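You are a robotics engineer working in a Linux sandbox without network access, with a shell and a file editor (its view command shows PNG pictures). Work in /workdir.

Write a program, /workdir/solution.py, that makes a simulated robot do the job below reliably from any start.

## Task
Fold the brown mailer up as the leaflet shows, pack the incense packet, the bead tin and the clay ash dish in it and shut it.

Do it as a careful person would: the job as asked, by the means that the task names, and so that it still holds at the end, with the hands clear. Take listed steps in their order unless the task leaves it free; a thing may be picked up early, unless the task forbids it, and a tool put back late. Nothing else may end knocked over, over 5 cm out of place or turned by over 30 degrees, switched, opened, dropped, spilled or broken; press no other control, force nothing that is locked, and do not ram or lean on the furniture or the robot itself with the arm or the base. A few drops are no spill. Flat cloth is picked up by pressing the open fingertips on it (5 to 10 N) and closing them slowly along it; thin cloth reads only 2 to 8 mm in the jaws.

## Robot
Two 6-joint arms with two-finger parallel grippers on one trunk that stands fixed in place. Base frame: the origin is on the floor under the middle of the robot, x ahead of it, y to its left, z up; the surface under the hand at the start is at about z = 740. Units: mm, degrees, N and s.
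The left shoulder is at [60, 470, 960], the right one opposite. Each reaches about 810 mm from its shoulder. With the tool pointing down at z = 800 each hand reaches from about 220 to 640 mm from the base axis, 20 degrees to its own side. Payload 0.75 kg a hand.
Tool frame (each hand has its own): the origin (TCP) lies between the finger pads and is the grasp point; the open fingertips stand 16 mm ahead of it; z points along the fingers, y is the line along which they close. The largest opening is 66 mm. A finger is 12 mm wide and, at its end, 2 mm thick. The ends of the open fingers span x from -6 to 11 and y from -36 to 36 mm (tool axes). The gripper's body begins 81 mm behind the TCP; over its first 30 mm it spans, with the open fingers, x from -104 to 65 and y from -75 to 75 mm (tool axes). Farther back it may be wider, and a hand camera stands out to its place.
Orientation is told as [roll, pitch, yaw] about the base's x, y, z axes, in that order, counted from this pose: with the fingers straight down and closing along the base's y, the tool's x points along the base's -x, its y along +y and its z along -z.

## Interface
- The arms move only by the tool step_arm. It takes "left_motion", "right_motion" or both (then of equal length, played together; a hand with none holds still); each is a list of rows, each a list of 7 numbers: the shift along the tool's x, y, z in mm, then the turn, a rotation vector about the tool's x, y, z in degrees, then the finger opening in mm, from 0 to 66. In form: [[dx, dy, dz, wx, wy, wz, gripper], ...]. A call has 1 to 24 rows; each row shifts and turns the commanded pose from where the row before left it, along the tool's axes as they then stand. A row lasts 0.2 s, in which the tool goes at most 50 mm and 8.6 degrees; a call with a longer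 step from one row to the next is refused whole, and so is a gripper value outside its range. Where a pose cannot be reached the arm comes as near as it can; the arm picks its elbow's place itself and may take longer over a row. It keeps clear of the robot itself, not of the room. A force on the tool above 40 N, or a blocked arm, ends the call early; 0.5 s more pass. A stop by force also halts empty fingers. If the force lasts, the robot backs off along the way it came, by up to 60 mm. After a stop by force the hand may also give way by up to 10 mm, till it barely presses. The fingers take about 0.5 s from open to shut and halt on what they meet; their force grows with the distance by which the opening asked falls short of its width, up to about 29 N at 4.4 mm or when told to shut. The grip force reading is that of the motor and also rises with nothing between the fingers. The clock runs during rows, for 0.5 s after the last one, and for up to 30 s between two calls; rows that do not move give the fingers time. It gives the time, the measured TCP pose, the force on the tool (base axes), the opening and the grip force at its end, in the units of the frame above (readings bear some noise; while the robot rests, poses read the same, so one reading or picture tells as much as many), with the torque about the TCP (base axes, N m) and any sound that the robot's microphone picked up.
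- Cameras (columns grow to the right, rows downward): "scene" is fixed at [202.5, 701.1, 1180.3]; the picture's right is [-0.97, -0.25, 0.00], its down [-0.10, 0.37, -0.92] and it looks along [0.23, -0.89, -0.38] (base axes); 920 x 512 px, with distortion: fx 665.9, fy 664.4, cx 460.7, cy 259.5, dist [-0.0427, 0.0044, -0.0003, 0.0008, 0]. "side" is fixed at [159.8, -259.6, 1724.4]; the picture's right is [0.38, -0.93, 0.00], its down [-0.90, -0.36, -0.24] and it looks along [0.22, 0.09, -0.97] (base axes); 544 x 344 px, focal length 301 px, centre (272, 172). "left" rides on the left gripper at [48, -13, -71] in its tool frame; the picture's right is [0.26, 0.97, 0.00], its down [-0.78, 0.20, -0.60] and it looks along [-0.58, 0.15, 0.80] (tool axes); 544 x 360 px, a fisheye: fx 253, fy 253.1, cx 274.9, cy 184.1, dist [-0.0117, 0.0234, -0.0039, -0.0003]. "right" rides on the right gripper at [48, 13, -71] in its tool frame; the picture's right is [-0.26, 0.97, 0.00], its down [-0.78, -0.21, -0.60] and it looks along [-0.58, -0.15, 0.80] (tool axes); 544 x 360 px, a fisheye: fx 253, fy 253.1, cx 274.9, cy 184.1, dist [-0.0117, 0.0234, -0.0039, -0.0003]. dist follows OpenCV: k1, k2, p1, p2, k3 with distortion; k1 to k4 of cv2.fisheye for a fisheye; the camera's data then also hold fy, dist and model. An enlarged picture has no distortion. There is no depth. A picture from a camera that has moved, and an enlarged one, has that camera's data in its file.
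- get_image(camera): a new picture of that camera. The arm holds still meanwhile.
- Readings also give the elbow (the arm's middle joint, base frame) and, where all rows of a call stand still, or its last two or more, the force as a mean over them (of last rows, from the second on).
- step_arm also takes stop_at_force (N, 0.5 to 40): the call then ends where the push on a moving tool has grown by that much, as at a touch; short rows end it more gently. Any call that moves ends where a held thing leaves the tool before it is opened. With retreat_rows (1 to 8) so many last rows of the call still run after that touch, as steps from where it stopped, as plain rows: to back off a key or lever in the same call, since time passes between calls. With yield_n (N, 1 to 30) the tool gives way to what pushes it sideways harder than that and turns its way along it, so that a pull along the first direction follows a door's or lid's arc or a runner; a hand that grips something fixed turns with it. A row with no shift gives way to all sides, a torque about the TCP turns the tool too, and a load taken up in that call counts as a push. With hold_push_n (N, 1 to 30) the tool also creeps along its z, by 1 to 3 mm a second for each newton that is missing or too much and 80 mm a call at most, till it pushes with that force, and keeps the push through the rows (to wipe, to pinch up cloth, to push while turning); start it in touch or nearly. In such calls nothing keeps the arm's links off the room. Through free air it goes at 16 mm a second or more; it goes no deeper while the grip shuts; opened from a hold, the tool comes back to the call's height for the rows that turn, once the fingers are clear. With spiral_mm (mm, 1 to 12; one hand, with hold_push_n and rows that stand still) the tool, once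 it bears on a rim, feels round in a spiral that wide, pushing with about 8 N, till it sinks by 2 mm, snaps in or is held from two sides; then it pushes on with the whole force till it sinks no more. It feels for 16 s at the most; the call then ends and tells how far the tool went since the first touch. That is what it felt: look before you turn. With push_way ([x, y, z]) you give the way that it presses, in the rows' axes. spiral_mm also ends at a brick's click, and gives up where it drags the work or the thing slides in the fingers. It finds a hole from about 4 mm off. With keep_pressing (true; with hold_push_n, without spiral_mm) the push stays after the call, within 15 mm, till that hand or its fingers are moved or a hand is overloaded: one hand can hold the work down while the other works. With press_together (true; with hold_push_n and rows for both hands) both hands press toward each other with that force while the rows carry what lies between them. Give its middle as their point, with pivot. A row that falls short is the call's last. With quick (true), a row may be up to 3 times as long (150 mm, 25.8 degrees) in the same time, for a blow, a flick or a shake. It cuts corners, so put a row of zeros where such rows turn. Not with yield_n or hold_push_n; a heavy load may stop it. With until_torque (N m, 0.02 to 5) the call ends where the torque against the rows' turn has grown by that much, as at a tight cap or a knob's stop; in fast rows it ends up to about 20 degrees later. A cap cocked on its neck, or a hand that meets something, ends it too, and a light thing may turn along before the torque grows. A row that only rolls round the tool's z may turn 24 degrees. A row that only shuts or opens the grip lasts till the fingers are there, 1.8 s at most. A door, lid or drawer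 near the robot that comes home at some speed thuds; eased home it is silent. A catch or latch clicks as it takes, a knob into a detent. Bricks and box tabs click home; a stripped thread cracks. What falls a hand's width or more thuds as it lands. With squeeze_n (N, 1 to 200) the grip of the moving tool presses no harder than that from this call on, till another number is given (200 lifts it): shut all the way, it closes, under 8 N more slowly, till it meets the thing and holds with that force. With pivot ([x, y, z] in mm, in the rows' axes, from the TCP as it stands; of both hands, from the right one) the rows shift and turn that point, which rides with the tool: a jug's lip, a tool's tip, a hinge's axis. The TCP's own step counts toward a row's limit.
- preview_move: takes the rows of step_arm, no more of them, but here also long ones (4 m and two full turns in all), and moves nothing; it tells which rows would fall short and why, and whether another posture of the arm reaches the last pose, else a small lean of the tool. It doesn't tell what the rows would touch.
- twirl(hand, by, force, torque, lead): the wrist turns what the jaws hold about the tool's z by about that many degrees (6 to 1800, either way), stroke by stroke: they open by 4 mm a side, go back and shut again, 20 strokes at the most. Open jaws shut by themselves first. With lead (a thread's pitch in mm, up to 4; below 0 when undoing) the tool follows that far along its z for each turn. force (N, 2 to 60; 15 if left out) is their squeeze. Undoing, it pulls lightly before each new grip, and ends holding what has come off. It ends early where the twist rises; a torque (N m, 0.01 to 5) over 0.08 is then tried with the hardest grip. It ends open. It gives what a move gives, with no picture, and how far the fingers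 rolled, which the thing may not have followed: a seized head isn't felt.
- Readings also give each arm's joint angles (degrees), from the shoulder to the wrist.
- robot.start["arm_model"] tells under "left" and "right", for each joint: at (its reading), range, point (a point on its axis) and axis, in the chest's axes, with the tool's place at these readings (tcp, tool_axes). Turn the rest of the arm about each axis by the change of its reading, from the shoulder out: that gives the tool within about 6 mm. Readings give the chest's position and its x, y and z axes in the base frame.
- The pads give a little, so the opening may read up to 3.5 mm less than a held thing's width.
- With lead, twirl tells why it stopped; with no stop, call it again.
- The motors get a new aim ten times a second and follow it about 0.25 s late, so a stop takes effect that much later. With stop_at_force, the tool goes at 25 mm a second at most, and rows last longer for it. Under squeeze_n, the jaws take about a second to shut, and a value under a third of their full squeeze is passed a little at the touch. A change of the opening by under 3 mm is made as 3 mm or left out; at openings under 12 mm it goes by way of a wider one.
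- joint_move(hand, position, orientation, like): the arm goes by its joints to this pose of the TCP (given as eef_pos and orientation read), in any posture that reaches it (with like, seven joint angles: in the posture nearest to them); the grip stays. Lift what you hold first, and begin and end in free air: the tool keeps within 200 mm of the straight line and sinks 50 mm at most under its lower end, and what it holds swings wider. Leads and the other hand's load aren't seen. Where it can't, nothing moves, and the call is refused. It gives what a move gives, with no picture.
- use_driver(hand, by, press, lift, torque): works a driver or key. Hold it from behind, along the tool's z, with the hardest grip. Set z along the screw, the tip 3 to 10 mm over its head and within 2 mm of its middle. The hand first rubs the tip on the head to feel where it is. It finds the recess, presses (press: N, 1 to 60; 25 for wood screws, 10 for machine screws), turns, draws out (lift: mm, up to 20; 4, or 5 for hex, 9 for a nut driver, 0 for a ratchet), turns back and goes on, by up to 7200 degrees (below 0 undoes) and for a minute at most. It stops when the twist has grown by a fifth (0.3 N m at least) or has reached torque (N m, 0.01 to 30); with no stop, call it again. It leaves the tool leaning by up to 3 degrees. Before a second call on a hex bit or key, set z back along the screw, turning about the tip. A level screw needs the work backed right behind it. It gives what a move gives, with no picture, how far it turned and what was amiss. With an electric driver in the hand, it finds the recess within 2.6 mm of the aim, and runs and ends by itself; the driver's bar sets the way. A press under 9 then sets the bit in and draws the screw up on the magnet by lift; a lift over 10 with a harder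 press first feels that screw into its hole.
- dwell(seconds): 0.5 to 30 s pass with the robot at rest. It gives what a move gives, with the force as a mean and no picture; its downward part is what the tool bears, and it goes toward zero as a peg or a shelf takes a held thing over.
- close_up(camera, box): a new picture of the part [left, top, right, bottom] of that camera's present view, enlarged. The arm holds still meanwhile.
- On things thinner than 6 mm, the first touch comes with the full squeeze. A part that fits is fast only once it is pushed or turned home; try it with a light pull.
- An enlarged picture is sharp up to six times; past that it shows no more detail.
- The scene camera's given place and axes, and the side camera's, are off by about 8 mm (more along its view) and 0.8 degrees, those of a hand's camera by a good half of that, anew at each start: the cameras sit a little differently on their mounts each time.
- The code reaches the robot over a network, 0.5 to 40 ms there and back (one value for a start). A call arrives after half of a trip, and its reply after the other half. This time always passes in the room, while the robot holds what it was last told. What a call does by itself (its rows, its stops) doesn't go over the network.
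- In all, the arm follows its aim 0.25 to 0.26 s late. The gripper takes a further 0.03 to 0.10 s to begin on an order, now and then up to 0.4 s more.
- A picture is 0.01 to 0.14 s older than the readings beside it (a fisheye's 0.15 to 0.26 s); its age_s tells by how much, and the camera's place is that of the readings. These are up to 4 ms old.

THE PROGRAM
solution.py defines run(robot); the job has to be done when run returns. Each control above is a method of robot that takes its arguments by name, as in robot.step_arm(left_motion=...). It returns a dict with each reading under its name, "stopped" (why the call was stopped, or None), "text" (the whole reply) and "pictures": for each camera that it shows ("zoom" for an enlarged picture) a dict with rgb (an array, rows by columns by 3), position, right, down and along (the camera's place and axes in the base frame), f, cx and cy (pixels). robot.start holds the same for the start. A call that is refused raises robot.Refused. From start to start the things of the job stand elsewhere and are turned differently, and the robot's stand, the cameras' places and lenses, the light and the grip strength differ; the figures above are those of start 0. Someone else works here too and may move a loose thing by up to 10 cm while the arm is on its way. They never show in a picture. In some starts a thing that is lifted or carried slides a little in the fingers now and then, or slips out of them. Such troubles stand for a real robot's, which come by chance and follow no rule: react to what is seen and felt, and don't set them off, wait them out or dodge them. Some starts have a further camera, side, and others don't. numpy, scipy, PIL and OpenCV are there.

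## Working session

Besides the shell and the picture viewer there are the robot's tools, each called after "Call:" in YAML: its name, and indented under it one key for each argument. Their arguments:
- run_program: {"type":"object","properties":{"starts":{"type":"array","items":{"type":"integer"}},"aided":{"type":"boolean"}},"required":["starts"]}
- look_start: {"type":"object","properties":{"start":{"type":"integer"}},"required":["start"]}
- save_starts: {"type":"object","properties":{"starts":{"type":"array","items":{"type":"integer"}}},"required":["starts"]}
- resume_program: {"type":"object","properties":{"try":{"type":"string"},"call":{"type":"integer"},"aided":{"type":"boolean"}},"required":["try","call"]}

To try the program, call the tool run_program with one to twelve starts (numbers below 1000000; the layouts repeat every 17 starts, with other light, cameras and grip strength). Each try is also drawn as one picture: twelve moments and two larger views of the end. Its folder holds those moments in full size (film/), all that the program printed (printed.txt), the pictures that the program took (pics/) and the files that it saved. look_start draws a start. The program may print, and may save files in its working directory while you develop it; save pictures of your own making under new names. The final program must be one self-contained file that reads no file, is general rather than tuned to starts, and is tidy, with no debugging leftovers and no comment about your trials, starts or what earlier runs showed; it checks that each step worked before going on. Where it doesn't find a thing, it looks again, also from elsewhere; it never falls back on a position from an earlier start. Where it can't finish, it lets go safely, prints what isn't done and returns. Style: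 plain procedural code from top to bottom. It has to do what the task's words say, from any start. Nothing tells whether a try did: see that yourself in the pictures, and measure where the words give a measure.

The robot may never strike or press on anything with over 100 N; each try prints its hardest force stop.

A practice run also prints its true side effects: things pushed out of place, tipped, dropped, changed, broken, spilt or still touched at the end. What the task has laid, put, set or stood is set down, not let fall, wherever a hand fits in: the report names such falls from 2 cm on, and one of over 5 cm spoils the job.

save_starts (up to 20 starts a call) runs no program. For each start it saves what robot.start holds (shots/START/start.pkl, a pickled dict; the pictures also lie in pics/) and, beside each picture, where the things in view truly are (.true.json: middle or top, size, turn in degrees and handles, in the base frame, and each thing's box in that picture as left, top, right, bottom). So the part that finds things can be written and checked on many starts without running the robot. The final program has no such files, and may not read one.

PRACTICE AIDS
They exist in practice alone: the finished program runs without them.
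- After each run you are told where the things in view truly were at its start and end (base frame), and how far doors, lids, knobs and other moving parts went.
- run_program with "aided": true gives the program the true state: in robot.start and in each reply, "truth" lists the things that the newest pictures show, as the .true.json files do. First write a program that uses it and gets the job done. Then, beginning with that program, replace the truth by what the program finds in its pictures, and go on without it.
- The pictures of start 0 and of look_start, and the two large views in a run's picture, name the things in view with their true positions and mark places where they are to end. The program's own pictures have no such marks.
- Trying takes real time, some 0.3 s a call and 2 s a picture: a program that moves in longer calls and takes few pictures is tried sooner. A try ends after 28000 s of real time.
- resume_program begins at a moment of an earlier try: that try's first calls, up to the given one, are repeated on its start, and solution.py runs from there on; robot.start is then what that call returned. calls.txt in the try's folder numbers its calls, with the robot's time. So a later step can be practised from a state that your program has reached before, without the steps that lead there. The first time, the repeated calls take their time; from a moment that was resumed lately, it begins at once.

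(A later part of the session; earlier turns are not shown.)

View /workdir/a.png

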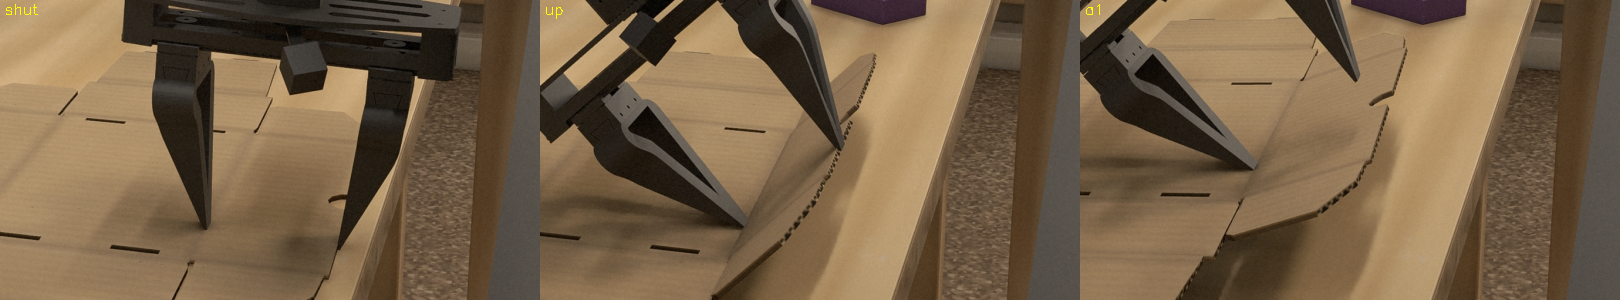

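```bash
cd /workdir && ls && cat core.py
```

```text
__pycache__
a.png
b.png
blank_raw.png
box.py
calfit.pkl
clear.py
core.py
dev.py
fingcams.pkl
lib.py
m_scene.png
m_side.png
mont.py
old
pics
plot.py
runs
shots
solution.py
start0
stiff.py
vis.py
work.py
from types import SimpleNamespace

import cv2
import numpy as np
from scipy.ndimage import gaussian_filter1d
from scipy.optimize import least_squares
from scipy.spatial.transform import Rotation

TABLE = 740.0
CARD = 2.9
TIP = np.array([2.8, 0, 16.0])
SIDE = {"left": -1, "right": 1}
OTHER = {"left": "right", "right": "left"}
X, Y, Z = np.eye(3)


class Failed(Exception):
    """A step of the job could not be done."""


# ---------------------------------------------------------------- geometry

def sin(degrees):
    return np.sin(np.radians(degrees))


def cos(degrees):
    return np.cos(np.radians(degrees))


def unit(v):
    return np.asarray(v, float) / np.linalg.norm(v)


def turn(axis, degrees=1.0):
    """Rotation matrix for a turn about an axis, or for a rotation vector in degrees."""
    return cv2.Rodrigues(np.asarray(axis, float) * np.radians(degrees))[0]


def turn_vector(R):
    return Rotation.from_matrix(R).as_rotvec(degrees=True)


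def axes(along, closing):
    """Tool axes with the fingers pointing one way and closing, as nearly as can be, another."""
    z = unit(along)
    y = unit(closing - z * np.dot(closing, z))
    return np.c_[np.cross(y, z), y, z]


# ---------------------------------------------------------------- the arms

def forward(hand, q):
    """TCP, tool axes and the places of the joints for six joint angles."""
    s = SIDE[hand]
    R, p = turn(s * Z, q[0]), np.array([60, -470.0 * s, 960])
    places = [p]
    for axis, angle, link in ((Y, q[1], [59.55, 0, 300]), (Y, q[2], [0, 0, 300]), (s * Z, q[3], [0, 0, 0]),
                              (Y, q[4], [0, 0, 0]), (s * Z, q[5], [0, 0, 199.75])):
        R = R @ turn(axis, angle)
        p = p + R @ link
        places.append(p)
    return p, R, places


def inverse(hand, p, R):
    """Joint angles for a pose of the TCP; None where it lies out of reach."""
    s = SIDE[hand]
    wrist = p - 199.75 * R[:, 2] - [60, -470.0 * s, 960]
    upper, crook = np.hypot(59.55, 300), np.degrees(np.arctan2(59.55, 300))
    c = (wrist @ wrist - upper ** 2 - 300 ** 2) / (600 * upper)
    if abs(c) >= 1:
        return None
    bend = np.degrees(np.arccos(c))
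    waist = np.degrees(np.arctan2(wrist[1], wrist[0]))
    shoulder = np.degrees(np.arctan2(np.hypot(*wrist[:2]), wrist[2])
                          - np.arctan2(300 * sin(bend), upper + 300 * cos(bend))) - crook
    W = (turn(Z, waist) @ turn(Y, shoulder + bend + crook)).T @ R
    roll, pitch, spin = np.degrees([np.arctan2(W[1, 2], W[0, 2]), np.arccos(np.clip(W[2, 2], -1, 1)),
                                    np.arctan2(W[2, 1], -W[2, 0])])
    return np.array([s * waist, shoulder, bend + crook, s * roll, pitch, s * spin])


def comfortable(q):
    return q is not None and -100 < q[1] < 66 and 28 < q[2] < 172 and abs(q[3]) < 130 and 18 < q[4] < 120 \
        and abs(q[5]) < 168


def weight_torques(hand, q):
    """Torques in N m that the arm's own weight puts on the shoulder and on the elbow."""
    _, R, places = forward(hand, q)
    shoulder, elbow, wrist = places[:3]
    out = turn(SIDE[hand] * Z, q[0])[:, 0] * 9.81 / 1000
    outer = 0.4 * (0.6 * elbow + 0.4 * wrist) + 0.25 * (0.15 * elbow + 0.85 * wrist) + 0.75 * (wrist + 95 * R[:, 2])
    return np.array([(outer - 1.4 * shoulder + 0.544 * (elbow - shoulder)) @ out, (outer - 1.4 * elbow) @ out])


def reading_error(hand, q, fit):
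    """How far the joints truly stand from their readings: a fixed part and the sag under weight."""
    error = fit[:6].copy()
    error[1:3] += fit[6:8] * weight_torques(hand, q)
    return error


def read_pose(reply, hand):
    R = Rotation.from_euler("xyz", reply[hand + "_orientation"], degrees=True).as_matrix() @ np.diag([-1.0, 1, -1])
    return np.array(reply[hand + "_eef_pos"], float), R


def read_joints(job, hand):
    q = inverse(hand, *read_pose(job.reply, hand))
    return np.delete(job.reply[hand + "_joint angles"], 2) if q is None else q


def true_joints(job, hand):
    q = read_joints(job, hand)
    return q + reading_error(hand, q, job.arm[hand].fit)


def tip_pose(job, hand):
    """Where the point midway between the fingertips truly is, with the tool's axes."""
    p, R, _ = forward(hand, true_joints(job, hand))
    return p + R @ TIP, R


def tip_joints(hand, tip, R):
    return inverse(hand, tip - R @ TIP, R)


def new_job(robot):
    job = SimpleNamespace(robot=robot, reply=robot.start, arm={}, views=[], origin=None, frame=None)
    for hand in SIDE:
        fit = np.zeros(14)
        fit[7] = -0.1
        job.arm[hand] = SimpleNamespace(fit=fit, sent=read_pose(robot.start, hand), grip=66.0, way=np.zeros(6),
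                                        bias=np.zeros(6), drift=np.zeros(6), push=NO_PUSH)
        job.arm[hand].aim = true_joints(job, hand)
        job.arm[hand].anchor = job.arm[hand].aim.copy()
    return job


NO_PUSH = np.zeros(3)
SOFTNESS = np.array([0.74, 0.2, 0.26, 1.1, 0.6, 4.0])
FRICTION = np.array([0.28, 0.65, 0.42, 0.12, 0.1, 0.28])


def lead(hand, q, way):
    """By how much the joints' commands must lead them against friction and weight."""
    ahead = FRICTION * way
    ahead[1:3] += np.array([-0.2, 0.2]) - np.array([0.12, 0.0]) * (weight_torques(hand, q) - 6)
    return ahead


def push_lead(hand, q, push):
    """By how much the soft joints' commands must lead them for the fingertips to push with a force."""
    if not np.any(push):
        return np.zeros(6)
    tips = np.array([p + R @ TIP for p, R, _ in (forward(hand, q + 0.01 * e) for e in np.eye(7, 6))])
    return SOFTNESS * ((tips[:6] - tips[6]) @ push) / np.radians(10)


def command_rows(arm, hand, path):
    """Rows of step_arm that take the true joints along a path of (joints, opening, push)."""
    rows = []
    for q, grip, push in path:
        moves = np.abs(q - arm.anchor) > 0.04
        arm.way = np.where(moves, np.sign(q - arm.anchor), arm.way)
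        arm.anchor = np.where(moves, q, arm.anchor)
        arm.drift = arm.drift * np.exp(-np.abs(q - arm.aim).max() / 15)
        p, R, _ = forward(hand, q - reading_error(hand, q, arm.fit) + lead(hand, q, arm.way)
                          + push_lead(hand, q, push) + arm.bias + arm.drift)
        p0, R0 = arm.sent
        shift, swing = R0.T @ (p - p0), turn_vector(R0.T @ R)
        share = min(1, 49.5 / (np.linalg.norm(shift) + 1e-9), 8.5 / (np.linalg.norm(swing) + 1e-9))
        rows.append([*map(float, shift * share), *map(float, swing * share), float(grip)])
        arm.sent = (p0 + R0 @ shift * share, R0 @ turn(swing * share))
        arm.aim, arm.grip, arm.push = q, grip, push
    return rows


def learn_lead(job, hand):
    """With the hand at rest in free air, take up what is left between its aim and its place."""
    arm, q = job.arm[hand], true_joints(job, hand)
    miss = np.clip(arm.aim - q, -1.5, 1.5)
    arm.bias += 0.15 * (miss + arm.drift)
    arm.drift = 0.85 * (miss + arm.drift)
    arm.aim, arm.anchor = q, q.copy()


def play(job, paths, **options):
    """Run joint paths of one or both hands together; gives the reason of a stop, or None."""
    count = max(map(len, paths.values()))
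    paths = {hand: path + path[-1:] * (count - len(path)) for hand, path in paths.items()}
    for first in range(0, count, 24):
        motions = {hand + "_motion": command_rows(job.arm[hand], hand, path[first:first + 24])
                   for hand, path in paths.items()}
        job.reply = job.robot.step_arm(**motions, **options)
        if job.reply["stopped"]:
            for hand in paths:
                arm = job.arm[hand]
                arm.sent, arm.aim = read_pose(job.reply, hand), true_joints(job, hand)
                arm.anchor, arm.push = arm.aim.copy(), NO_PUSH
            return job.reply["stopped"]
    return None


def aim_pose(job, hand):
    p, R, _ = forward(hand, job.arm[hand].aim)
    return p + R @ TIP, R


def line_path(job, hand, stations, step=25.0):
    """Joint path that takes the fingertips straight through stations of (tip, axes, opening[, push])."""
    (p0, R0), push0, path = aim_pose(job, hand), job.arm[hand].push, []
    for p, R, grip, *push in stations:
        swing, push = turn_vector(R0.T @ R), push[0] if push else NO_PUSH
        count = int(max(np.linalg.norm(p - p0) / step, np.linalg.norm(swing) / min(6.0, step / 2.5),
                        np.linalg.norm(push - push0) / 5)) + 1
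        for share in np.arange(1, count + 1) / count:
            q = tip_joints(hand, p0 + (p - p0) * share, R0 @ turn(swing * share))
            if q is None:
                raise Failed("the %s hand does not reach" % hand)
            path.append((q, grip, push0 + (push - push0) * share))
        p0, R0, push0 = p, R, push
    return path


def joint_path(job, hand, tip, R, grip):
    """Joint path for a long way through free air."""
    q0, q1 = job.arm[hand].aim, tip_joints(hand, tip, R)
    if q1 is None:
        raise Failed("the %s hand does not reach" % hand)
    for count in range(1, 90):
        way = np.linspace(q0, q1, count + 1)
        poses = [forward(hand, q) for q in way]
        if np.abs(q1 - q0).max() < 11 * count and all(
                np.linalg.norm(a[0] - b[0]) < 42 and np.linalg.norm(turn_vector(a[1].T @ b[1])) < 7.5
                for a, b in zip(poses, poses[1:])):
            break
    return [(q, grip, NO_PUSH) for q in way[1:]]


def arrive(job, hand, path):
    """End a path through free air exactly: stop a little short in every joint, then creep up by the readings."""
    arm, (goal, grip, _) = job.arm[hand], path[-1]
    came = ([arm.aim] + [row[0] for row in path])[-2]
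    way = np.where(np.abs(goal - came) > 0.5, np.sign(goal - came), np.sign(goal - arm.aim))
    short = goal - 0.5 * way
    play(job, {hand: path[:-1] + [(short - 0.3 * way, grip, NO_PUSH), (short, grip, NO_PUSH)]})
    for share in (0.75, 1, 1):
        learn_lead(job, hand)
        rest = np.maximum((goal - arm.aim) * way, 0)
        if rest.max() < 0.1:
            break
        play(job, {hand: [(arm.aim + share * rest * way, grip, NO_PUSH)]})
    learn_lead(job, hand)


# ---------------------------------------------------------------- pictures

def project(camera, points):
    """Pixels of points of the base frame."""
    d = np.asarray(points, float) - camera["position"]
    x, y, z = d @ camera["right"], d @ camera["down"], d @ camera["along"]
    k = camera.get("dist")
    if camera.get("model") == "fisheye":
        r = np.hypot(x, y) + 1e-9
        t = np.arctan2(r, z)
        t2 = np.minimum(t * t, 3)
        scale = t * (1 + t2 * (k[0] + t2 * (k[1] + t2 * (k[2] + t2 * k[3])))) / r
        u, v = x * scale, y * scale
    else:
        u, v = x / np.maximum(z, 1), y / np.maximum(z, 1)
        if k is not None:
            r2 = np.minimum(u * u + v * v, 2)
            scale = 1 + r2 * (k[0] + r2 * (k[1] + r2 * k[4]))
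            u, v = (u * scale + 2 * k[2] * u * v + k[3] * (r2 + 2 * u * u),
                    v * scale + k[2] * (r2 + 2 * v * v) + 2 * k[3] * u * v)
    return np.stack([camera["f"] * u + camera["cx"], camera.get("fy", camera["f"]) * v + camera["cy"]], -1)


def camera_axes(camera):
    return np.c_[camera["right"], camera["down"], camera["along"]]


def placed(camera, position, R):
    return {**camera, "position": position, "right": R[:, 0], "down": R[:, 1], "along": R[:, 2]}


def nudged(camera, change):
    """The camera shifted by three numbers in mm and turned by three in degrees."""
    return placed(camera, camera["position"] + change[:3], turn(change[3:]) @ camera_axes(camera))


def sample(image, pixels):
    """Values of a one-channel image between its pixels; zero outside it."""
    flat = pixels.reshape(-1, 2).astype(np.float32)
    grid = np.pad(flat, ((0, -len(flat) % 1024), (0, 0))).reshape(-1, 1024, 2)
    return cv2.remap(image, grid[..., 0], grid[..., 1], cv2.INTER_LINEAR).ravel()[:len(flat)].reshape(pixels.shape[:-1])


def camera_pose(view, fit):
    """Where a hand's camera truly was, given the fit of that arm's joints and of the camera's mount."""
    p, R, _ = forward(view.hand, view.q + reading_error(view.hand, view.q, fit))
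    return p + R @ (view.mount + fit[8:11]), R @ turn(fit[11:]) @ view.mount_axes


def hand_view(job, hand):
    """A new picture of a hand's camera, placed where the camera truly is."""
    picture = job.robot.get_image(camera=hand)["pictures"][hand]
    p, R = read_pose(job.reply, hand)
    view = SimpleNamespace(hand=hand, q=read_joints(job, hand), mount=R.T @ (picture["position"] - p),
                           mount_axes=R.T @ camera_axes(picture))
    view.camera = placed(picture, *camera_pose(view, job.arm[hand].fit))
    return view


# ---------------------------------------------------------------- the flat blank in pictures

OUTLINE = [[(0, -106), (5, -107), (9, -110.5), (11, -116.9), (90.5, -116.9), (90.5, -115.3), (114.6, -113.1),
            (139.5, -99.4), (139.5, -60), (135.3, -56.2)],
           [(139, -55.3), (157, -55.3), (157, -51.3), (223.4, -48.4), (223.4, -40)],
           [(223.4, -17), (223.4, 17)],
           [(223.4, 40), (223.4, 48.4), (157, 51.3), (157, 55.3), (139, 55.3)],
           [(135.3, 56.2), (139.5, 60), (139.5, 99.4), (114.6, 113.1), (98, 114.6)],
           [(101.6, 125.4), (109.4, 130.7), (120.3, 142.6), (128.2, 152.3), (135.9, 163.2), (135.9, 195.3),
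            (82.8, 214.1), (82.8, 221)],
           [(77.5, 223), (77.5, 256), (75.5, 265), (71, 272), (64, 276.4), (55.5, 277.8), (0, 277.8)]]
CREASES = [[(0, -54), (88, -54)], [(0, 54), (88, 54)], [(0, 117), (80, 117)], [(0, 220.5), (76, 220.5)],
           [(93.2, -14), (93.2, 14)], [(93.2, 42), (93.2, 50)], [(93.2, -50), (93.2, -42)], [(160, -48), (160, 48)],
           [(86.6, 19), (86.6, 37)], [(86.6, -37), (86.6, -19)], [(90, -112), (90, -60)], [(90, 60), (90, 112)],
           [(82, 124), (82, 210)]]


def blank_marks():
    """Points along the flat blank's rim and creases, with their outward normals and a flag for creases."""
    marks = []
    for crease, lines in enumerate((OUTLINE, CREASES)):
        for line in lines:
            for a, b in zip(np.array(line, float), line[1:]):
                count, (dx, dy) = int(round(np.linalg.norm(b - a) / 4)), unit(b - a)
                for k in range(count):
                    x, y = a + (b - a) * (k + 0.5) / count
                    marks += [[s * x, y, CARD, s * dy, -dx, 0, crease] for s in (1, -1)]
    marks = np.array(marks)
    return marks[:, :3], marks[:, 3:6], marks[:, 6] > 0


def tones(camera):
    """A hue that is higher on wood than on card, the log brightness, and where either can be trusted."""
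    log = np.log(cv2.GaussianBlur(camera["rgb"].astype(np.float32), (0, 0), 0.7) + 3)
    hue, light = 2.5 * log[..., 1] - log[..., 2] - 1.5 * log[..., 0], log[..., 1]
    good = ((log[..., 0] - log[..., 2] > 0.3) & (light > np.percentile(light, 80) - 1)).astype(np.uint8)
    good = cv2.morphologyEx(good, cv2.MORPH_CLOSE, np.ones((5, 5), np.uint8))
    return hue, light, cv2.erode(good, np.ones((5, 5), np.uint8), borderValue=0).astype(np.float32)


def match_blank(camera, origin, frame, doubt=1.0):
    """Move a camera till the flat blank's model fits its picture.

    Gives the moved camera, the information matrix of its pose and the share of the marks that were found.
    """
    hue, light, good = tones(camera)
    points, normals, crease = blank_marks()
    width = np.where(np.abs(points[:, 0]) == 160, 4.5, 2.4)
    points, normals = points @ frame.T + origin, normals @ frame.T
    points[~crease & (np.sum(normals * (camera["position"] - points), 1) > 0), 2] -= CARD

    def marks_seen(change):
        moved = nudged(camera, change)
        at = project(moved, points)
        along = project(moved, points + np.cross(normals, Z)) - at
        along /= np.linalg.norm(along, axis=1)[:, None]
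        across = np.c_[-along[:, 1], along[:, 0]]
        scale = np.sum(across * (project(moved, points + normals) - at), 1)
        return at, along, across * np.sign(scale)[:, None], np.abs(scale)

    smooth = cv2.GaussianBlur(hue * good, (0, 0), 3) / (cv2.GaussianBlur(good, (0, 0), 3) + 1e-3)
    slopes = [np.clip(cv2.Sobel(smooth, -1, *way) / 8, -0.01, 0.01) * good for way in ((1, 0), (0, 1))]
    across = marks_seen(np.zeros(6))[2][~crease]
    random, spread = np.random.default_rng(0), np.array([8, 8, 6, 3, 3, 3]) * doubt
    tried = random.normal(size=(400, 6)) * spread
    for shrink in (0.4, 0.25, 0.15, 0.1, 0.05):
        at = np.array([project(nudged(camera, change), points[~crease]) for change in tried])
        score = np.sum(sample(slopes[0], at) * across[:, 0] + sample(slopes[1], at) * across[:, 1], 1)
        best = tried[np.argsort(-score)[:12]]
        tried = np.r_[best, np.repeat(best, 14, 0) + random.normal(size=(168, 6)) * spread * shrink]
    change, offsets, index = best[0], np.arange(-30, 30.1, 0.5), np.arange(len(points))
    prior = np.diag(1 / np.array([15, 15, 15, 6, 6, 6.0]) ** 2)
    for reach in (8, 6, 5, 4, 3, 2.5, 2.5):
        at, along, across, scale = marks_seen(change)
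        grid = (at[:, None, None] + offsets[None, :, None, None] * across[:, None, None]
                + np.arange(-3, 4, 1.5)[None, None, :, None] * along[:, None, None])
        clear = cv2.erode((sample(good, grid).min(2) > 0.9).astype(np.uint8), np.ones((1, 13), np.uint8)) > 0
        answer = gaussian_filter1d(sample(hue, grid).mean(2), 3.5, order=1) / 0.005
        profile, sigmas = sample(light, grid).mean(2), np.round(np.clip(width * scale * 2, 2, 14))
        for sigma in np.unique(sigmas[crease]):
            these = crease & (sigmas == sigma)
            answer[these] = gaussian_filter1d(profile[these], sigma, order=2) * sigma ** 2 / 0.018
        distance, weight = nearest_peaks(np.where(clear & (np.abs(offsets) <= reach + 1), answer, 0), offsets, reach)
        slope = np.stack([np.sum((project(nudged(camera, change + e * 0.01), points) - at) * across, 1) * 100
                          for e in np.eye(6)], 1)
        step, information, trust = robust_step(slope, distance, weight, max(1.5, reach / 2.5), prior, change)
        change = change + step
    return nudged(camera, change), information, trust.sum() / max(60, clear[index, 60].sum())


def nearest_peaks(answer, offsets, reach):
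    """For each row of answers, the offset of a strong peak near the middle and a weight for it."""
    peaks = np.where((answer >= np.roll(answer, 1, 1)) & (answer >= np.roll(answer, -1, 1)), answer, 0)
    k = np.clip(np.argmax(np.minimum(peaks, 2) * np.exp(-0.5 * (offsets / reach) ** 2), 1), 1, len(offsets) - 2)
    a, b, c = (answer[np.arange(len(answer)), k + d] for d in (-1, 0, 1))
    fine = np.clip((c - a) / np.maximum(2 * (2 * b - a - c), 1e-6), -1, 1) * (offsets[1] - offsets[0])
    return offsets[k] + fine, np.clip((b - 0.3) / 0.5, 0, 1) * (a > 0) * (c > 0)


def robust_step(slope, distance, weight, scale, prior, so_far):
    """A Gauss-Newton step that gives little weight to what does not fit."""
    step = np.zeros(slope.shape[1])
    for _ in range(6):
        trust = weight / (1 + ((distance - slope @ step) / scale) ** 2) ** 2
        information = slope.T @ (slope * trust[:, None]) + prior
        step = np.linalg.solve(information, slope.T @ (trust * distance) - prior @ so_far)
    return step, information, trust


# ---------------------------------------------------------------- calibration on the flat blank

FIT_DOUBT = np.array([1.5, 1.5, 1.5, 2.5, 1.5, 2.5, 0.05, 0.08, 4, 4, 4, 0.5, 0.5, 0.5])


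def view_blank(job, hand, doubt):
    """Picture the flat blank and note where the camera stands against it."""
    view = hand_view(job, hand)
    camera, information, view.share = match_blank(view.camera, job.origin, job.frame, doubt)
    if view.share < 0.35:
        return False
    view.position = job.frame.T @ (camera["position"] - job.origin)
    view.axes = job.frame.T @ camera_axes(camera)
    spread = 4 * np.linalg.inv(information) + np.diag([0.4, 0.4, 0.4, 0.12, 0.12, 0.12]) ** 2
    view.whiten, view.lie = np.linalg.inv(np.linalg.cholesky(spread)), len(job.lies) - 1
    job.views.append(view)
    return True


def lie_frame(lie):
    return np.array([lie[0], lie[1], TABLE]), turn(Z, lie[2])


def calibrate(job):
    """Fit both arms' joint errors, their cameras' mounts and each lie of the blank to all views of it."""
    usual = np.zeros(14)
    usual[7] = -0.1

    def misses(x):
        fits, lies = {"left": x[:14], "right": x[14:28]}, x[28:].reshape(-1, 3)
        out = [(fit - usual) / FIT_DOUBT for fit in fits.values()] + [(lies - job.lies).ravel() / 30]
        for view in job.views:
            (p, R), (origin, frame) = camera_pose(view, fits[view.hand]), lie_frame(lies[view.lie])
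            miss = view.whiten @ np.r_[p - origin - frame @ view.position, turn_vector(R @ (frame @ view.axes).T)]
            out.append(miss / (1 + miss @ miss / 25) ** 0.35)
        return np.concatenate(out)

    x = least_squares(misses, np.r_[job.arm["left"].fit, job.arm["right"].fit, np.ravel(job.lies)],
                      ftol=1e-4, max_nfev=15).x
    for hand, fit in (("left", x[:14]), ("right", x[14:28])):
        arm = job.arm[hand]
        change = reading_error(hand, arm.aim, fit) - reading_error(hand, arm.aim, arm.fit)
        arm.fit, arm.aim, arm.anchor = fit, arm.aim + change, arm.anchor + change
    job.lies = list(x[28:].reshape(-1, 3))
    job.origin, job.frame = lie_frame(job.lies[-1])
    return misses(x)


def travel(job, hand, tip, R, grip=None, rest=0):
    """Swing a hand through free air to a pose."""
    path = joint_path(job, hand, tip, R, job.arm[hand].grip if grip is None else grip)
    stopped = play(job, {hand: path + path[-1:] * rest})
    if stopped:
        raise Failed("the %s hand met something on its way: %s" % (hand, stopped))
    learn_lead(job, hand)


def leaning(hand, tilt, toward, spin):
    """Tool axes tilted inward (toward 0) or forward (toward 90), and spun inward about the upright."""
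    s = SIDE[hand]
    return axes([sin(tilt) * sin(toward), s * sin(tilt) * cos(toward), -cos(tilt)], turn(Z, s * spin) @ Y)


def looking_at(hand, target, R, distance):
    """A fingertip place in reach from which the hand's camera looks at the target, or beside it."""
    s = SIDE[hand]
    tip = target + R @ (TIP - np.array([48, 13 * s, -71]) - distance * np.array([-0.58, -0.15 * s, 0.8]))
    tip[2] = max(tip[2], TABLE + 75)
    tip[0] = max(tip[0], 290)
    for _ in range(30):
        if comfortable(tip_joints(hand, tip, R)):
            return tip
        tip = tip + 15 * unit([330, -300 * s, TABLE + 130] - tip)
    return None


def park(job, *hands):
    paths = {hand: joint_path(job, hand, np.array([300, -330.0 * SIDE[hand], 980]), leaning(hand, 0, 0, 0),
                              job.arm[hand].grip) for hand in hands}
    play(job, paths)
    for hand in hands:
        learn_lead(job, hand)


CALIBRATION_VIEWS = [(10, 60, 20, 330), (35, 0, 40, 260), (40, -40, 90, 230), (10, 0, 100, 230), (25, 60, 60, 220),
                     (15, 180, 10, 230), (30, -20, -30, 220), (15, -70, -70, 230)]


def survey(job, hand):
    """Look at the flat blank from several sides with one hand."""
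    for number, (tilt, toward, spin, distance) in enumerate(CALIBRATION_VIEWS):
        R = leaning(hand, tilt, toward, spin)
        tip = looking_at(hand, job.origin + job.frame @ [0, 50, 0] - 30 * SIDE[hand] * Y, R, distance)
        if tip is not None:
            travel(job, hand, tip, R, 66, rest=2)
            if view_blank(job, hand, 1.0 if number < 3 else 0.5) and number in (0, 2):
                calibrate(job)
    park(job, hand)
```

```bash
cd /workdir && cat box.py work.py clear.py dev.py solution.py
```

```text
from core import *

# ---------------------------------------------------------------- the mailer

def mirrored(half):
    return half + [(-x, y) for x, y in half[::-1] if x]


def mailer_panels():
    """Each panel's parent, a point on its crease, the way it lies from there, and its outline on the flat blank."""
    panels = {"base": (None, (0, 0), (0, 0), mirrored([(93.2, -54), (93.2, 54)])),
              "front": ("base", (0, -54), (0, -1), mirrored([(0, -106), (8, -109), (11, -117), (90, -117), (90, -54)])),
              "back": ("base", (0, 54), (0, 1), mirrored([(90, 54), (90, 117)])),
              "lid": ("back", (0, 117), (0, 1), mirrored([(82, 117), (82, 222)])),
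              "flap": ("lid", (0, 222), (0, 1), mirrored([(77.5, 222), (77.5, 256), (75.5, 265), (71, 272),
                                                          (64, 276.4), (55.5, 277.8)]))}
    ear = [(90, 56.2), (135.3, 56.2), (139.5, 60), (139.5, 99.4), (114.6, 113.1), (90, 115.3)]
    for hand, s in SIDE.items():
        for name, parent, x, outline in (
                ("front ear", "front", 90, [(x, -y) for x, y in ear[::-1]]), ("back ear", "back", 90, ear),
                ("outer", "base", 93.2, [(93.2, -55.3), (156.2, -55.3), (156.2, 55.3), (93.2, 55.3)]),
                ("top", hand + " outer", 156.2, [(156.2, -51.3), (163.2, -51.3), (163.2, 51.3), (156.2, 51.3)]),
                ("inner", hand + " top", 163.2, [(163.2, -51.3), (223.4, -48.4), (223.4, 48.4), (163.2, 51.3)]),
                ("wing", "lid", 82, [(82, 120), (101.6, 125.4), (109.4, 130.7), (135.9, 163.2), (135.9, 195.3),
                                     (82, 214.3)])):
            panels[hand + " " + name] = (parent, (s * x, 0), (s, 0), [(s * x, y) for x, y in outline[::s]])
    return panels


PANELS = mailer_panels()


def panel_poses(angles):
    """For each panel the turn and shift that take its mid-plane from the flat blank into the mailer's frame."""
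    poses = {"base": (np.eye(3), CARD / 2 * Z)}
    for name, (parent, point, out, _) in PANELS.items():
        if parent:
            (R, p), point, fold = poses[parent], np.r_[point, 0.0], turn([out[1], -out[0], 0], angles.get(name, 0))
            poses[name] = (R @ fold, p + R @ (point - fold @ point))
    return poses
from box import *

# ---------------------------------------------------------------- working in the mailer's frame

def placed_station(job, p, R, grip, push=NO_PUSH):
    return job.origin + job.frame @ np.asarray(p, float), job.frame @ R, grip, job.frame @ np.asarray(push, float)


def box_path(job, hand, stations, step=25.0):
    return line_path(job, hand, [placed_station(job, *station) for station in stations], step)


def move(job, hand, stations, step=25.0, rest=0, **options):
    """Take the fingertips through stations of (tip, axes, opening[, push]) in the mailer's frame."""
    path = box_path(job, hand, stations, step)
    stopped = play(job, {hand: path + path[-1:] * rest}, **options)
    if stopped:
        raise Failed("the %s hand was stopped: %s" % (hand, stopped))


def approach(job, hand, p, R, grip, away):
    """Swing a hand to a place some way off a pose, then bring it there straight and exactly."""
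    travel(job, hand, *placed_station(job, np.add(p, away), R, grip)[:3])
    arrive(job, hand, box_path(job, hand, [(p, R, grip)]))


def box_pose(job, hand):
    """The aim of a hand's fingertips, in the mailer's frame."""
    p, R = aim_pose(job, hand)
    return job.frame.T @ (p - job.origin), job.frame.T @ R


def leave(job, hand, *shifts):
    """Take a hand straight away by some shifts in the mailer's frame."""
    p, R = box_pose(job, hand)
    move(job, hand, [(q, R, job.arm[hand].grip) for q in p + np.cumsum(shifts, 0)])


def tool(along, closing, camera=-Y):
    """Tool axes, of the two that point and close alike, with the hand's camera more to the given side."""
    R = axes(along, closing)
    return R if R[:, 0] @ camera > 0 else axes(along, -np.asarray(closing))


def inward(hand, tilt, swing=0.0):
    """The way the fingers point when the hand leans out to its own side, swung about the upright toward the lid."""
    return -np.array([SIDE[hand] * sin(tilt) * cos(swing), sin(tilt) * sin(swing), cos(tilt)])


def hold_down(job, hand, x, y, R, force=18):
    """Press the shut fingers on flat card, so that the mailer stays where it is."""
    p = np.array([SIDE[hand] * x, y, CARD + np.abs(R[2]) @ [5, 2, 0]])
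    approach(job, hand, p + 5 * Z, R, 0, 60 * Z - 30 * R[:, 2])
    move(job, hand, [(p, R, 0), (p, R, 0, -force * Z)], step=6)


def let_go(job, hand):
    p, R = box_pose(job, hand)
    move(job, hand, [(p, R, 0), (p + 8 * Z, R, 0)], step=6)
    leave(job, hand, 40 * Z - 50 * R[:, 2])


def drag(job, lie):
    """Slide the flat blank to a new lie with a hand pressed on each outer wall."""
    start, paths = job.lies[-1], {hand: [] for hand in SIDE}
    count = int(max(np.linalg.norm((lie - start)[:2]) / 10, abs(lie[2] - start[2]) / 4)) + 2
    for hand in SIDE:
        hold_down(job, hand, 125, 0, tool(inward(hand, 35), X), force=7)
    for hand in SIDE:
        (p, R), stations = box_pose(job, hand), []
        for share in np.linspace(0, 1, count):
            origin, frame = lie_frame(start + (lie - start) * share)
            stations.append([origin + frame @ p, job.frame @ R, 0])
        for a, b in zip(stations, stations[1:]):
            paths[hand].append((tip_joints(hand, *b[:2]), 0, 3.5 * unit(b[0] - a[0] + 1e-6) - 7 * Z))
    play(job, paths)
    job.lies.append(lie)
    job.origin, job.frame = lie_frame(lie)
    for hand in SIDE:
        let_go(job, hand)


def pry(job, hand, pivot, out, length, angle):
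    """Tip up a flap that lies flat: one fingertip presses at its crease while the other grips its far edge."""
    grip, pivot, press = min(66.0, length + 5), np.array([*pivot, CARD]), -26 * Z
    flat = -np.degrees((CARD - 0.5) / grip)

    def pose(angle, width):
        across = out * cos(angle) + Z * sin(angle)
        return pivot + across * width / 2, tool(out * sin(angle) - Z * cos(angle), across, -Y + 0.1 * SIDE[hand] * X)

    p, R = pose(flat, grip)
    approach(job, hand, p + 6 * Z, R, grip, 50 * Z)
    job.probe('hover')
    move(job, hand, [(p, R, grip), (p, R, grip, press)], step=5)
    job.probe('press')
    move(job, hand, [(*pose(flat, length), length - 15, press)], rest=5, squeeze_n=10)
    width = job.reply[hand + "_opening"]
    job.probe('shut')
    caught = abs(width - length) < 9 and job.reply[hand + "_grip_force"] > 4
    if not caught:
        angle = flat
    move(job, hand, [(*pose(a, width), length - 15, press) for a in np.linspace(flat, angle, 7)[1:]], step=10)
    job.probe('up')
    width = job.reply[hand + "_opening"]
    caught = caught and width > length - 10
    grip = min(66.0, width + 5)
    p, R = pose(angle, grip)
    move(job, hand, [(*pose(angle, width), grip, press), (p, R, grip, press / 3), (p + 3 * Z, R, grip)], step=10,
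         rest=1, squeeze_n=200)
    leave(job, hand, 15 * Z - 20 * R[:, 2])
    return caught


def behind_back_wall(angle, x=72):
    """The left hand's pose with one open finger behind the back wall, as that stands at an angle."""
    roll = min(angle, 90 + 0.3 * (angle - 90))
    up = Z * cos(roll) - Y * sin(roll)
    R = tool(inward("left", 64 - 9 * min(1, angle / 90) ** 2), up, -Y - Z)
    touch = np.array([-x, 54, CARD / 2]) + turn(X, angle) @ [0, 42, -CARD / 2]
    touch[2] = max(touch[2], 1.8)
    return touch + 33 * R[:, 1] * np.sign(R[:, 1] @ up), R, 66


def swing(job, hand, pose, first, last):
    move(job, hand, [pose(a) for a in np.linspace(first, last, int(abs(last - first) / 6) + 2)], step=10)


def behind_front_wall(angle, x=50):
    """The left hand's pose with one open finger carrying the front wall's edge, as that stands at an angle."""
    edge = np.array([-x, -54 - 63 * cos(angle) - CARD / 2 * sin(angle), CARD / 2 + 63 * sin(angle)])
    return edge + [0, 33, -14], tool(-Z, Y, -X), 66
"""offline clearance of the hand against the mailer (mailer frame)"""
from box import *
def frustum(a,b,n=12):
    # a,b: (d,x0,x1,y0,y1)
    P=[]
    for t in np.linspace(0,1,n):
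        d,x0,x1,y0,y1=np.array(a)*(1-t)+np.array(b)*t
        for u in np.linspace(0,1,max(3,int((x1-x0)/4))):
            P+=[(x0+(x1-x0)*u,y0,-d),(x0+(x1-x0)*u,y1,-d)]
        for u in np.linspace(0,1,max(2,int((y1-y0)/4))):
            P+=[(x0,y0+(y1-y0)*u,-d),(x1,y0+(y1-y0)*u,-d)]
    return np.array(P)
FING=np.r_[frustum((0,-5.5,5.5,0,2),(62,-28,28,0,31),25),frustum((62,-28,28,0,31),(91,-28,28,0,31),8)]
def hand_points(g,s=1):
    return {'f+':FING+[0,g/2,0],'f-':FING*[1,-1,1]-[0,g/2,0],'rail':frustum((91,-22,18,-75,75),(116,-22,18,-75,75),7),
      'body':frustum((116,-35,35,-35,35),(250,-40,40,-40,40),25),'cam':frustum((86,20,63,-25+13*s,25+13*s),(115,20,63,-25+13*s,25+13*s),7),
      'dummy':frustum((106,-117,-20,-25,25),(151,-117,-20,-25,25),10)}
def poly_dist(P,poly):
    poly=np.array(poly,float);a=poly;b=np.roll(poly,-1,0);d=b-a
    w=P[:,None,:2]-a;t=np.clip((w*d).sum(2)/(d*d).sum(1),0,1);e=np.linalg.norm(w-t[...,None]*d,axis=2).min(1)
    c=((a[:,1]>P[:,None,1])!=(b[:,1]>P[:,None,1]))&(P[:,None,0]<a[:,0]+(P[:,None,1]-a[:,1])*d[:,0]/np.where(d[:,1]==0,1e-9,d[:,1]))
    ins=c.sum(1)%2==1
    return np.where(ins,-e,e)
def clearance(tip,R,g,angles,s=1,lim=8,skip=6):
    out=[];poses=panel_poses(angles)
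    for part,P in hand_points(g,s).items():
        P=P[-P[:,2]>=skip];Wd=P@R.T+tip
        if Wd[:,2].min()<lim and part[0]!='f' or Wd[:,2].min()<0: out.append('%s/table %.0f'%(part,Wd[:,2].min()))
        for n,(Rp,p) in poses.items():
            L=(Wd-p)@Rp;e=poly_dist(L,PANELS[n][3]);d=np.hypot(np.maximum(e,0),np.maximum(np.abs(L[:,2])-1.45,0))
            k=d.argmin()
            if d[k]<lim and not (abs(Rp[2,2])>.999 and p[2]<2 and d[k]>1):
                near=(np.abs(L[:,2])<3)&(e<0)
                out.append('%s/%s %.0f(d%.0f)'%(part,n,e[near].min() if near.any() else d[k],-P[k,2]))
    return out
def joints_for(h,tip,R,c=(360,30)):
    F=turn(Z,-90);q=tip_joints(h,np.array([*c,TABLE])+F@tip,F@R)
    return None if q is None else np.round(q).astype(int), comfortable(q)
from core import *
import core, pickle, os, glob, time
np.set_printoptions(precision=1,suppress=True,linewidth=220)
class Rob:
    def __init__(s,r,n=0): s.r=r;s.n=n;s.start=r.start;s.Refused=r.Refused;s.last=r.start;s.sounds=[]
    def __getattr__(s,k):
        f=getattr(s.r,k)
        def g(**kw):
            o=f(**kw);s.n+=1;s.last=o
            for l in o['text'].split('\n'):
                if 'sound' in l.lower() or 'click' in l or 'thud' in l or 'crack' in l: print('   [%d]'%s.n,l[:200])
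            if k=='step_arm' and ('short' in o['text'] or 'reach' in o['text']): print('   [%d] SHORT'%s.n,[l[:200] for l in o['text'].split('\n') if 'short' in l or 'reach' in l])
            if o.get('stopped'): print('   [%d] STOP'%s.n,o['stopped'][:110])
            return o
        return g
def mark(job,name):
    r=job.robot;job.robot=None;v=job.views;pb=job.__dict__.pop('probe',None)
    job.views=[SimpleNamespace(**{k:x for k,x in vars(w).items() if k!='camera'}) for w in v]
    pickle.dump((r.n,job),open('mark_%s.pkl'%name,'wb'));job.robot=r;job.views=v;job.probe=pb
    print('== mark',name,'call',r.n,'t',job.reply['time'])
def resume(robot,run,name):
    n,job=pickle.load(open(glob.glob('/workdir/runs/%s*/mark_%s.pkl'%(run,name))[0],'rb'))
    for a in job.arm.values():
        if not hasattr(a,'bias'): a.bias=a.trim[0]*.3;a.drift=np.zeros(6);a.push=NO_PUSH
    job.robot=Rob(robot,n);job.probe=lambda *a:None;return job
def truth_lie(r):
    m=[t for t in r['truth'] if t['name']=='brown mailer'][0]
    return np.array([*m['centre'][:2],m['yaw']],float)
def W(job,p): return job.origin+job.frame@np.array(p,float)
def show(job,h,tag=''):
    p,R=tip_pose(job,h);a,A=aim_pose(job,h);r=job.reply
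    print(tag,h[0],'aim',job.frame.T@(a-job.origin),'at',job.frame.T@(p-job.origin),'rot %.1f'%np.linalg.norm(turn_vector(A.T@R)),'F',job.frame.T@r[h+'_wrist_force'],'g',r[h+'_opening'],r[h+'_grip_force'])
def angles(r,thr=.4):
    T=r.get('truth',[])
    sh=lambda n:''.join(w[0] for w in n[13:].split())
    return ' '.join('%s=%.1f'%(sh(t['name']),t['now']) for t in T if 'now' in t and 'mailer' in t['name'] and abs(t['now'])>thr)+' '+str([(t['centre'],t['yaw'],t['tilt']) for t in T if t['name']=='brown mailer'])
def peek(job,P,rad,name,cam='scene'):
    pic=job.robot.start['pictures'].get(cam) if not hasattr(job,'fixed') else job.fixed[cam]
    P=W(job,P);c=project(pic,P);s=pic['f']*rad/((P-pic['position'])@pic['along']);H,Wd=pic['rgb'].shape[:2]
    box=[max(0,c[0]-s*Wd/H),max(0,c[1]-s),min(Wd,c[0]+s*Wd/H),min(H,c[1]+s)]
    r=job.robot.close_up(camera=cam,box=[int(b) for b in box])
    cv2.imwrite(name+'.png',r['pictures']['zoom']['rgb'][:,:,::-1]);print('  ',name,angles(r));return r
import builtins
_log=[None]
def print(*a,**k):
    if _log[0] is None: _log[0]=open('log.txt','a')
    builtins.print(*a,**k,file=_log[0],flush=True)
def MR(job,z,y): return job.frame@axes(np.array(z,float),np.array(y,float))
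def go(job,h,way,step=25.,rest=0,pr=True,**k):
    path=line_path(job,h,[(W(job,p),R,g,*[job.frame@np.array(f,float) for f in F]) for p,R,g,*F in way],step)
    st=play(job,{h:path+path[-1:]*rest},**k)
    if pr: show(job,h)
    return st
def hpic(job,h,name):
    r=job.robot.get_image(camera=h);cv2.imwrite(name+'.png',r['pictures'][h]['rgb'][:,:,::-1]);print('  ',name,angles(r));return r
def hold(job,h,P,R,F=12,g=0):
    P=np.array(P,float);travel(job,h,W(job,P+[0,0,60]),R,g);go(job,h,[(P+[0,0,7],R,g)],pr=False);learn_lead(job,h);go(job,h,[(P,R,g),(P,R,g,[0,0,-F])],step=6)

def arr(job,h,way,step=25.,pr=True):
    arrive(job,h,line_path(job,h,[(W(job,p),R,g) for p,R,g in way],step))
    if pr: print('  arrive',h,job.frame.T@(tip_pose(job,h)[0]-W(job,way[-1][0])))
_play=core.play
def play(job,paths,**k):
    st=_play(job,paths,**k)
    pickle.dump({h:(inverse(h,*job.arm[h].sent),read_joints(job,h),job.reply[h+'_wrist_force'],job.reply[h+'_wrist_torque'],job.arm[h].way.copy()) for h in SIDE},open('trace.pkl','ab'))
    return st
core.play=play
def truth_ang(job):
    return angles(job.robot.get_image(camera='scene'))
def pry(job,h,A,u,g,phi,press=14,sq=8,name=None,low=1.0):
    """A: pivot finger's place (2d), u: outward, g: opening"""
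    u=np.array(u,float);w=np.cross(u,Z);A=np.array([A[0],A[1],CARD])
    d0=-np.degrees((CARD-low)/g)
    def pose(f,lift=0):
        v=u*cos(f)+Z*sin(f);zz=u*sin(f)-Z*cos(f)
        R=MR(job,zz,v);R2=MR(job,zz,-v)
        tip=A+v*g/2+Z*lift
        q1,q2=tip_joints(h,W(job,tip),R),tip_joints(h,W(job,tip),R2)
        return tip,(R if abs(q1[5])<abs(q2[5]) else R2)
    p,R=pose(d0,40);travel(job,h,W(job,p),R,g)
    p,R=pose(d0,6);arr(job,h,[(p,R,g)])
    p,R=pose(d0);go(job,h,[(p,R,g),(p,R,g,[0,0,-press])],step=5)
    if name: peek(job,p,45,name+'a')
    go(job,h,[(p,R,g-20,[0,0,-press])],rest=5,squeeze_n=sq)
    if name: peek(job,p,45,name+'b')
    for f0,f1 in zip(np.linspace(d0,phi,3),np.linspace(d0,phi,3)[1:]):
        go(job,h,[(*pose(f),g-20,[0,0,-press]) for f in np.linspace(f0,f1,4)[1:]],step=10)
        if name: peek(job,p,45,name+'c%d'%f1)
    p1,R=pose(phi)
    go(job,h,[(p1,R,66),(p1,R,66),(p1-job.frame.T@R[:,2]*25+Z*10,R,66)],squeeze_n=200)
    if name: peek(job,p,45,name+'d')
    go(job,h,[(p+Z*110,pose(0)[1],66)],pr=False)
def preview(job,h,stations):
    p0,R0=job.arm[h].sent;rows=[]
    for tip,R,g in stations:
        p=tip-R@TIP
        rows.append([*map(float,R0.T@(p-p0)),*map(float,turn_vector(R0.T@R)),float(g)]);p0,R0=p,R
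    return job.robot.preview_move(**{h+'_motion':rows})
import work
work.play=play
from work import *
def truth_show(job,tag=''):
    r=job.robot.get_image(camera='scene');print('  T',tag,angles(r));return r
def refind(job):
    for h in SIDE:
        for tilt,toward,spin,dist in (CALIBRATION_VIEWS[0],CALIBRATION_VIEWS[4]):
            R=leaning(h,tilt,toward,spin);tip=looking_at(h,job.origin+job.frame@[0,50,0]-30*SIDE[h]*Y,R,dist)
            travel(job,h,tip,R,66,rest=2);print(view_blank(job,h,1.0));calibrate(job)
        park(job,h)
    print('lie',job.lies[-1])
def hzoom(job,h,P,rad,name):
    v=hand_view(job,h);c=project(v.camera,W(job,P));s=253*rad/np.linalg.norm(W(job,P)-v.camera['position'])
    r=job.robot.close_up(camera=h,box=[int(max(0,c[0]-s*1.5)),int(max(0,c[1]-s)),int(min(544,c[0]+s*1.5)),int(min(360,c[1]+s))])
    cv2.imwrite(name+'.png',r['pictures']['zoom']['rgb'][:,:,::-1])
import sys; sys.path.insert(0,'/workdir')
from dev import *
def run(robot):
    job=resume(robot,'023_start4','drag')
    job.probe=lambda n:n in('shut','up') and (show(job,'left'),peek(job,[-50,-80,30],70,n))
    ok=pry(job,'left',(-50,-55.5),-Y,61.5,45);print(ok)
    peek(job,[-50,-80,30],70,'a1')
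    mark(job,'pried')
```

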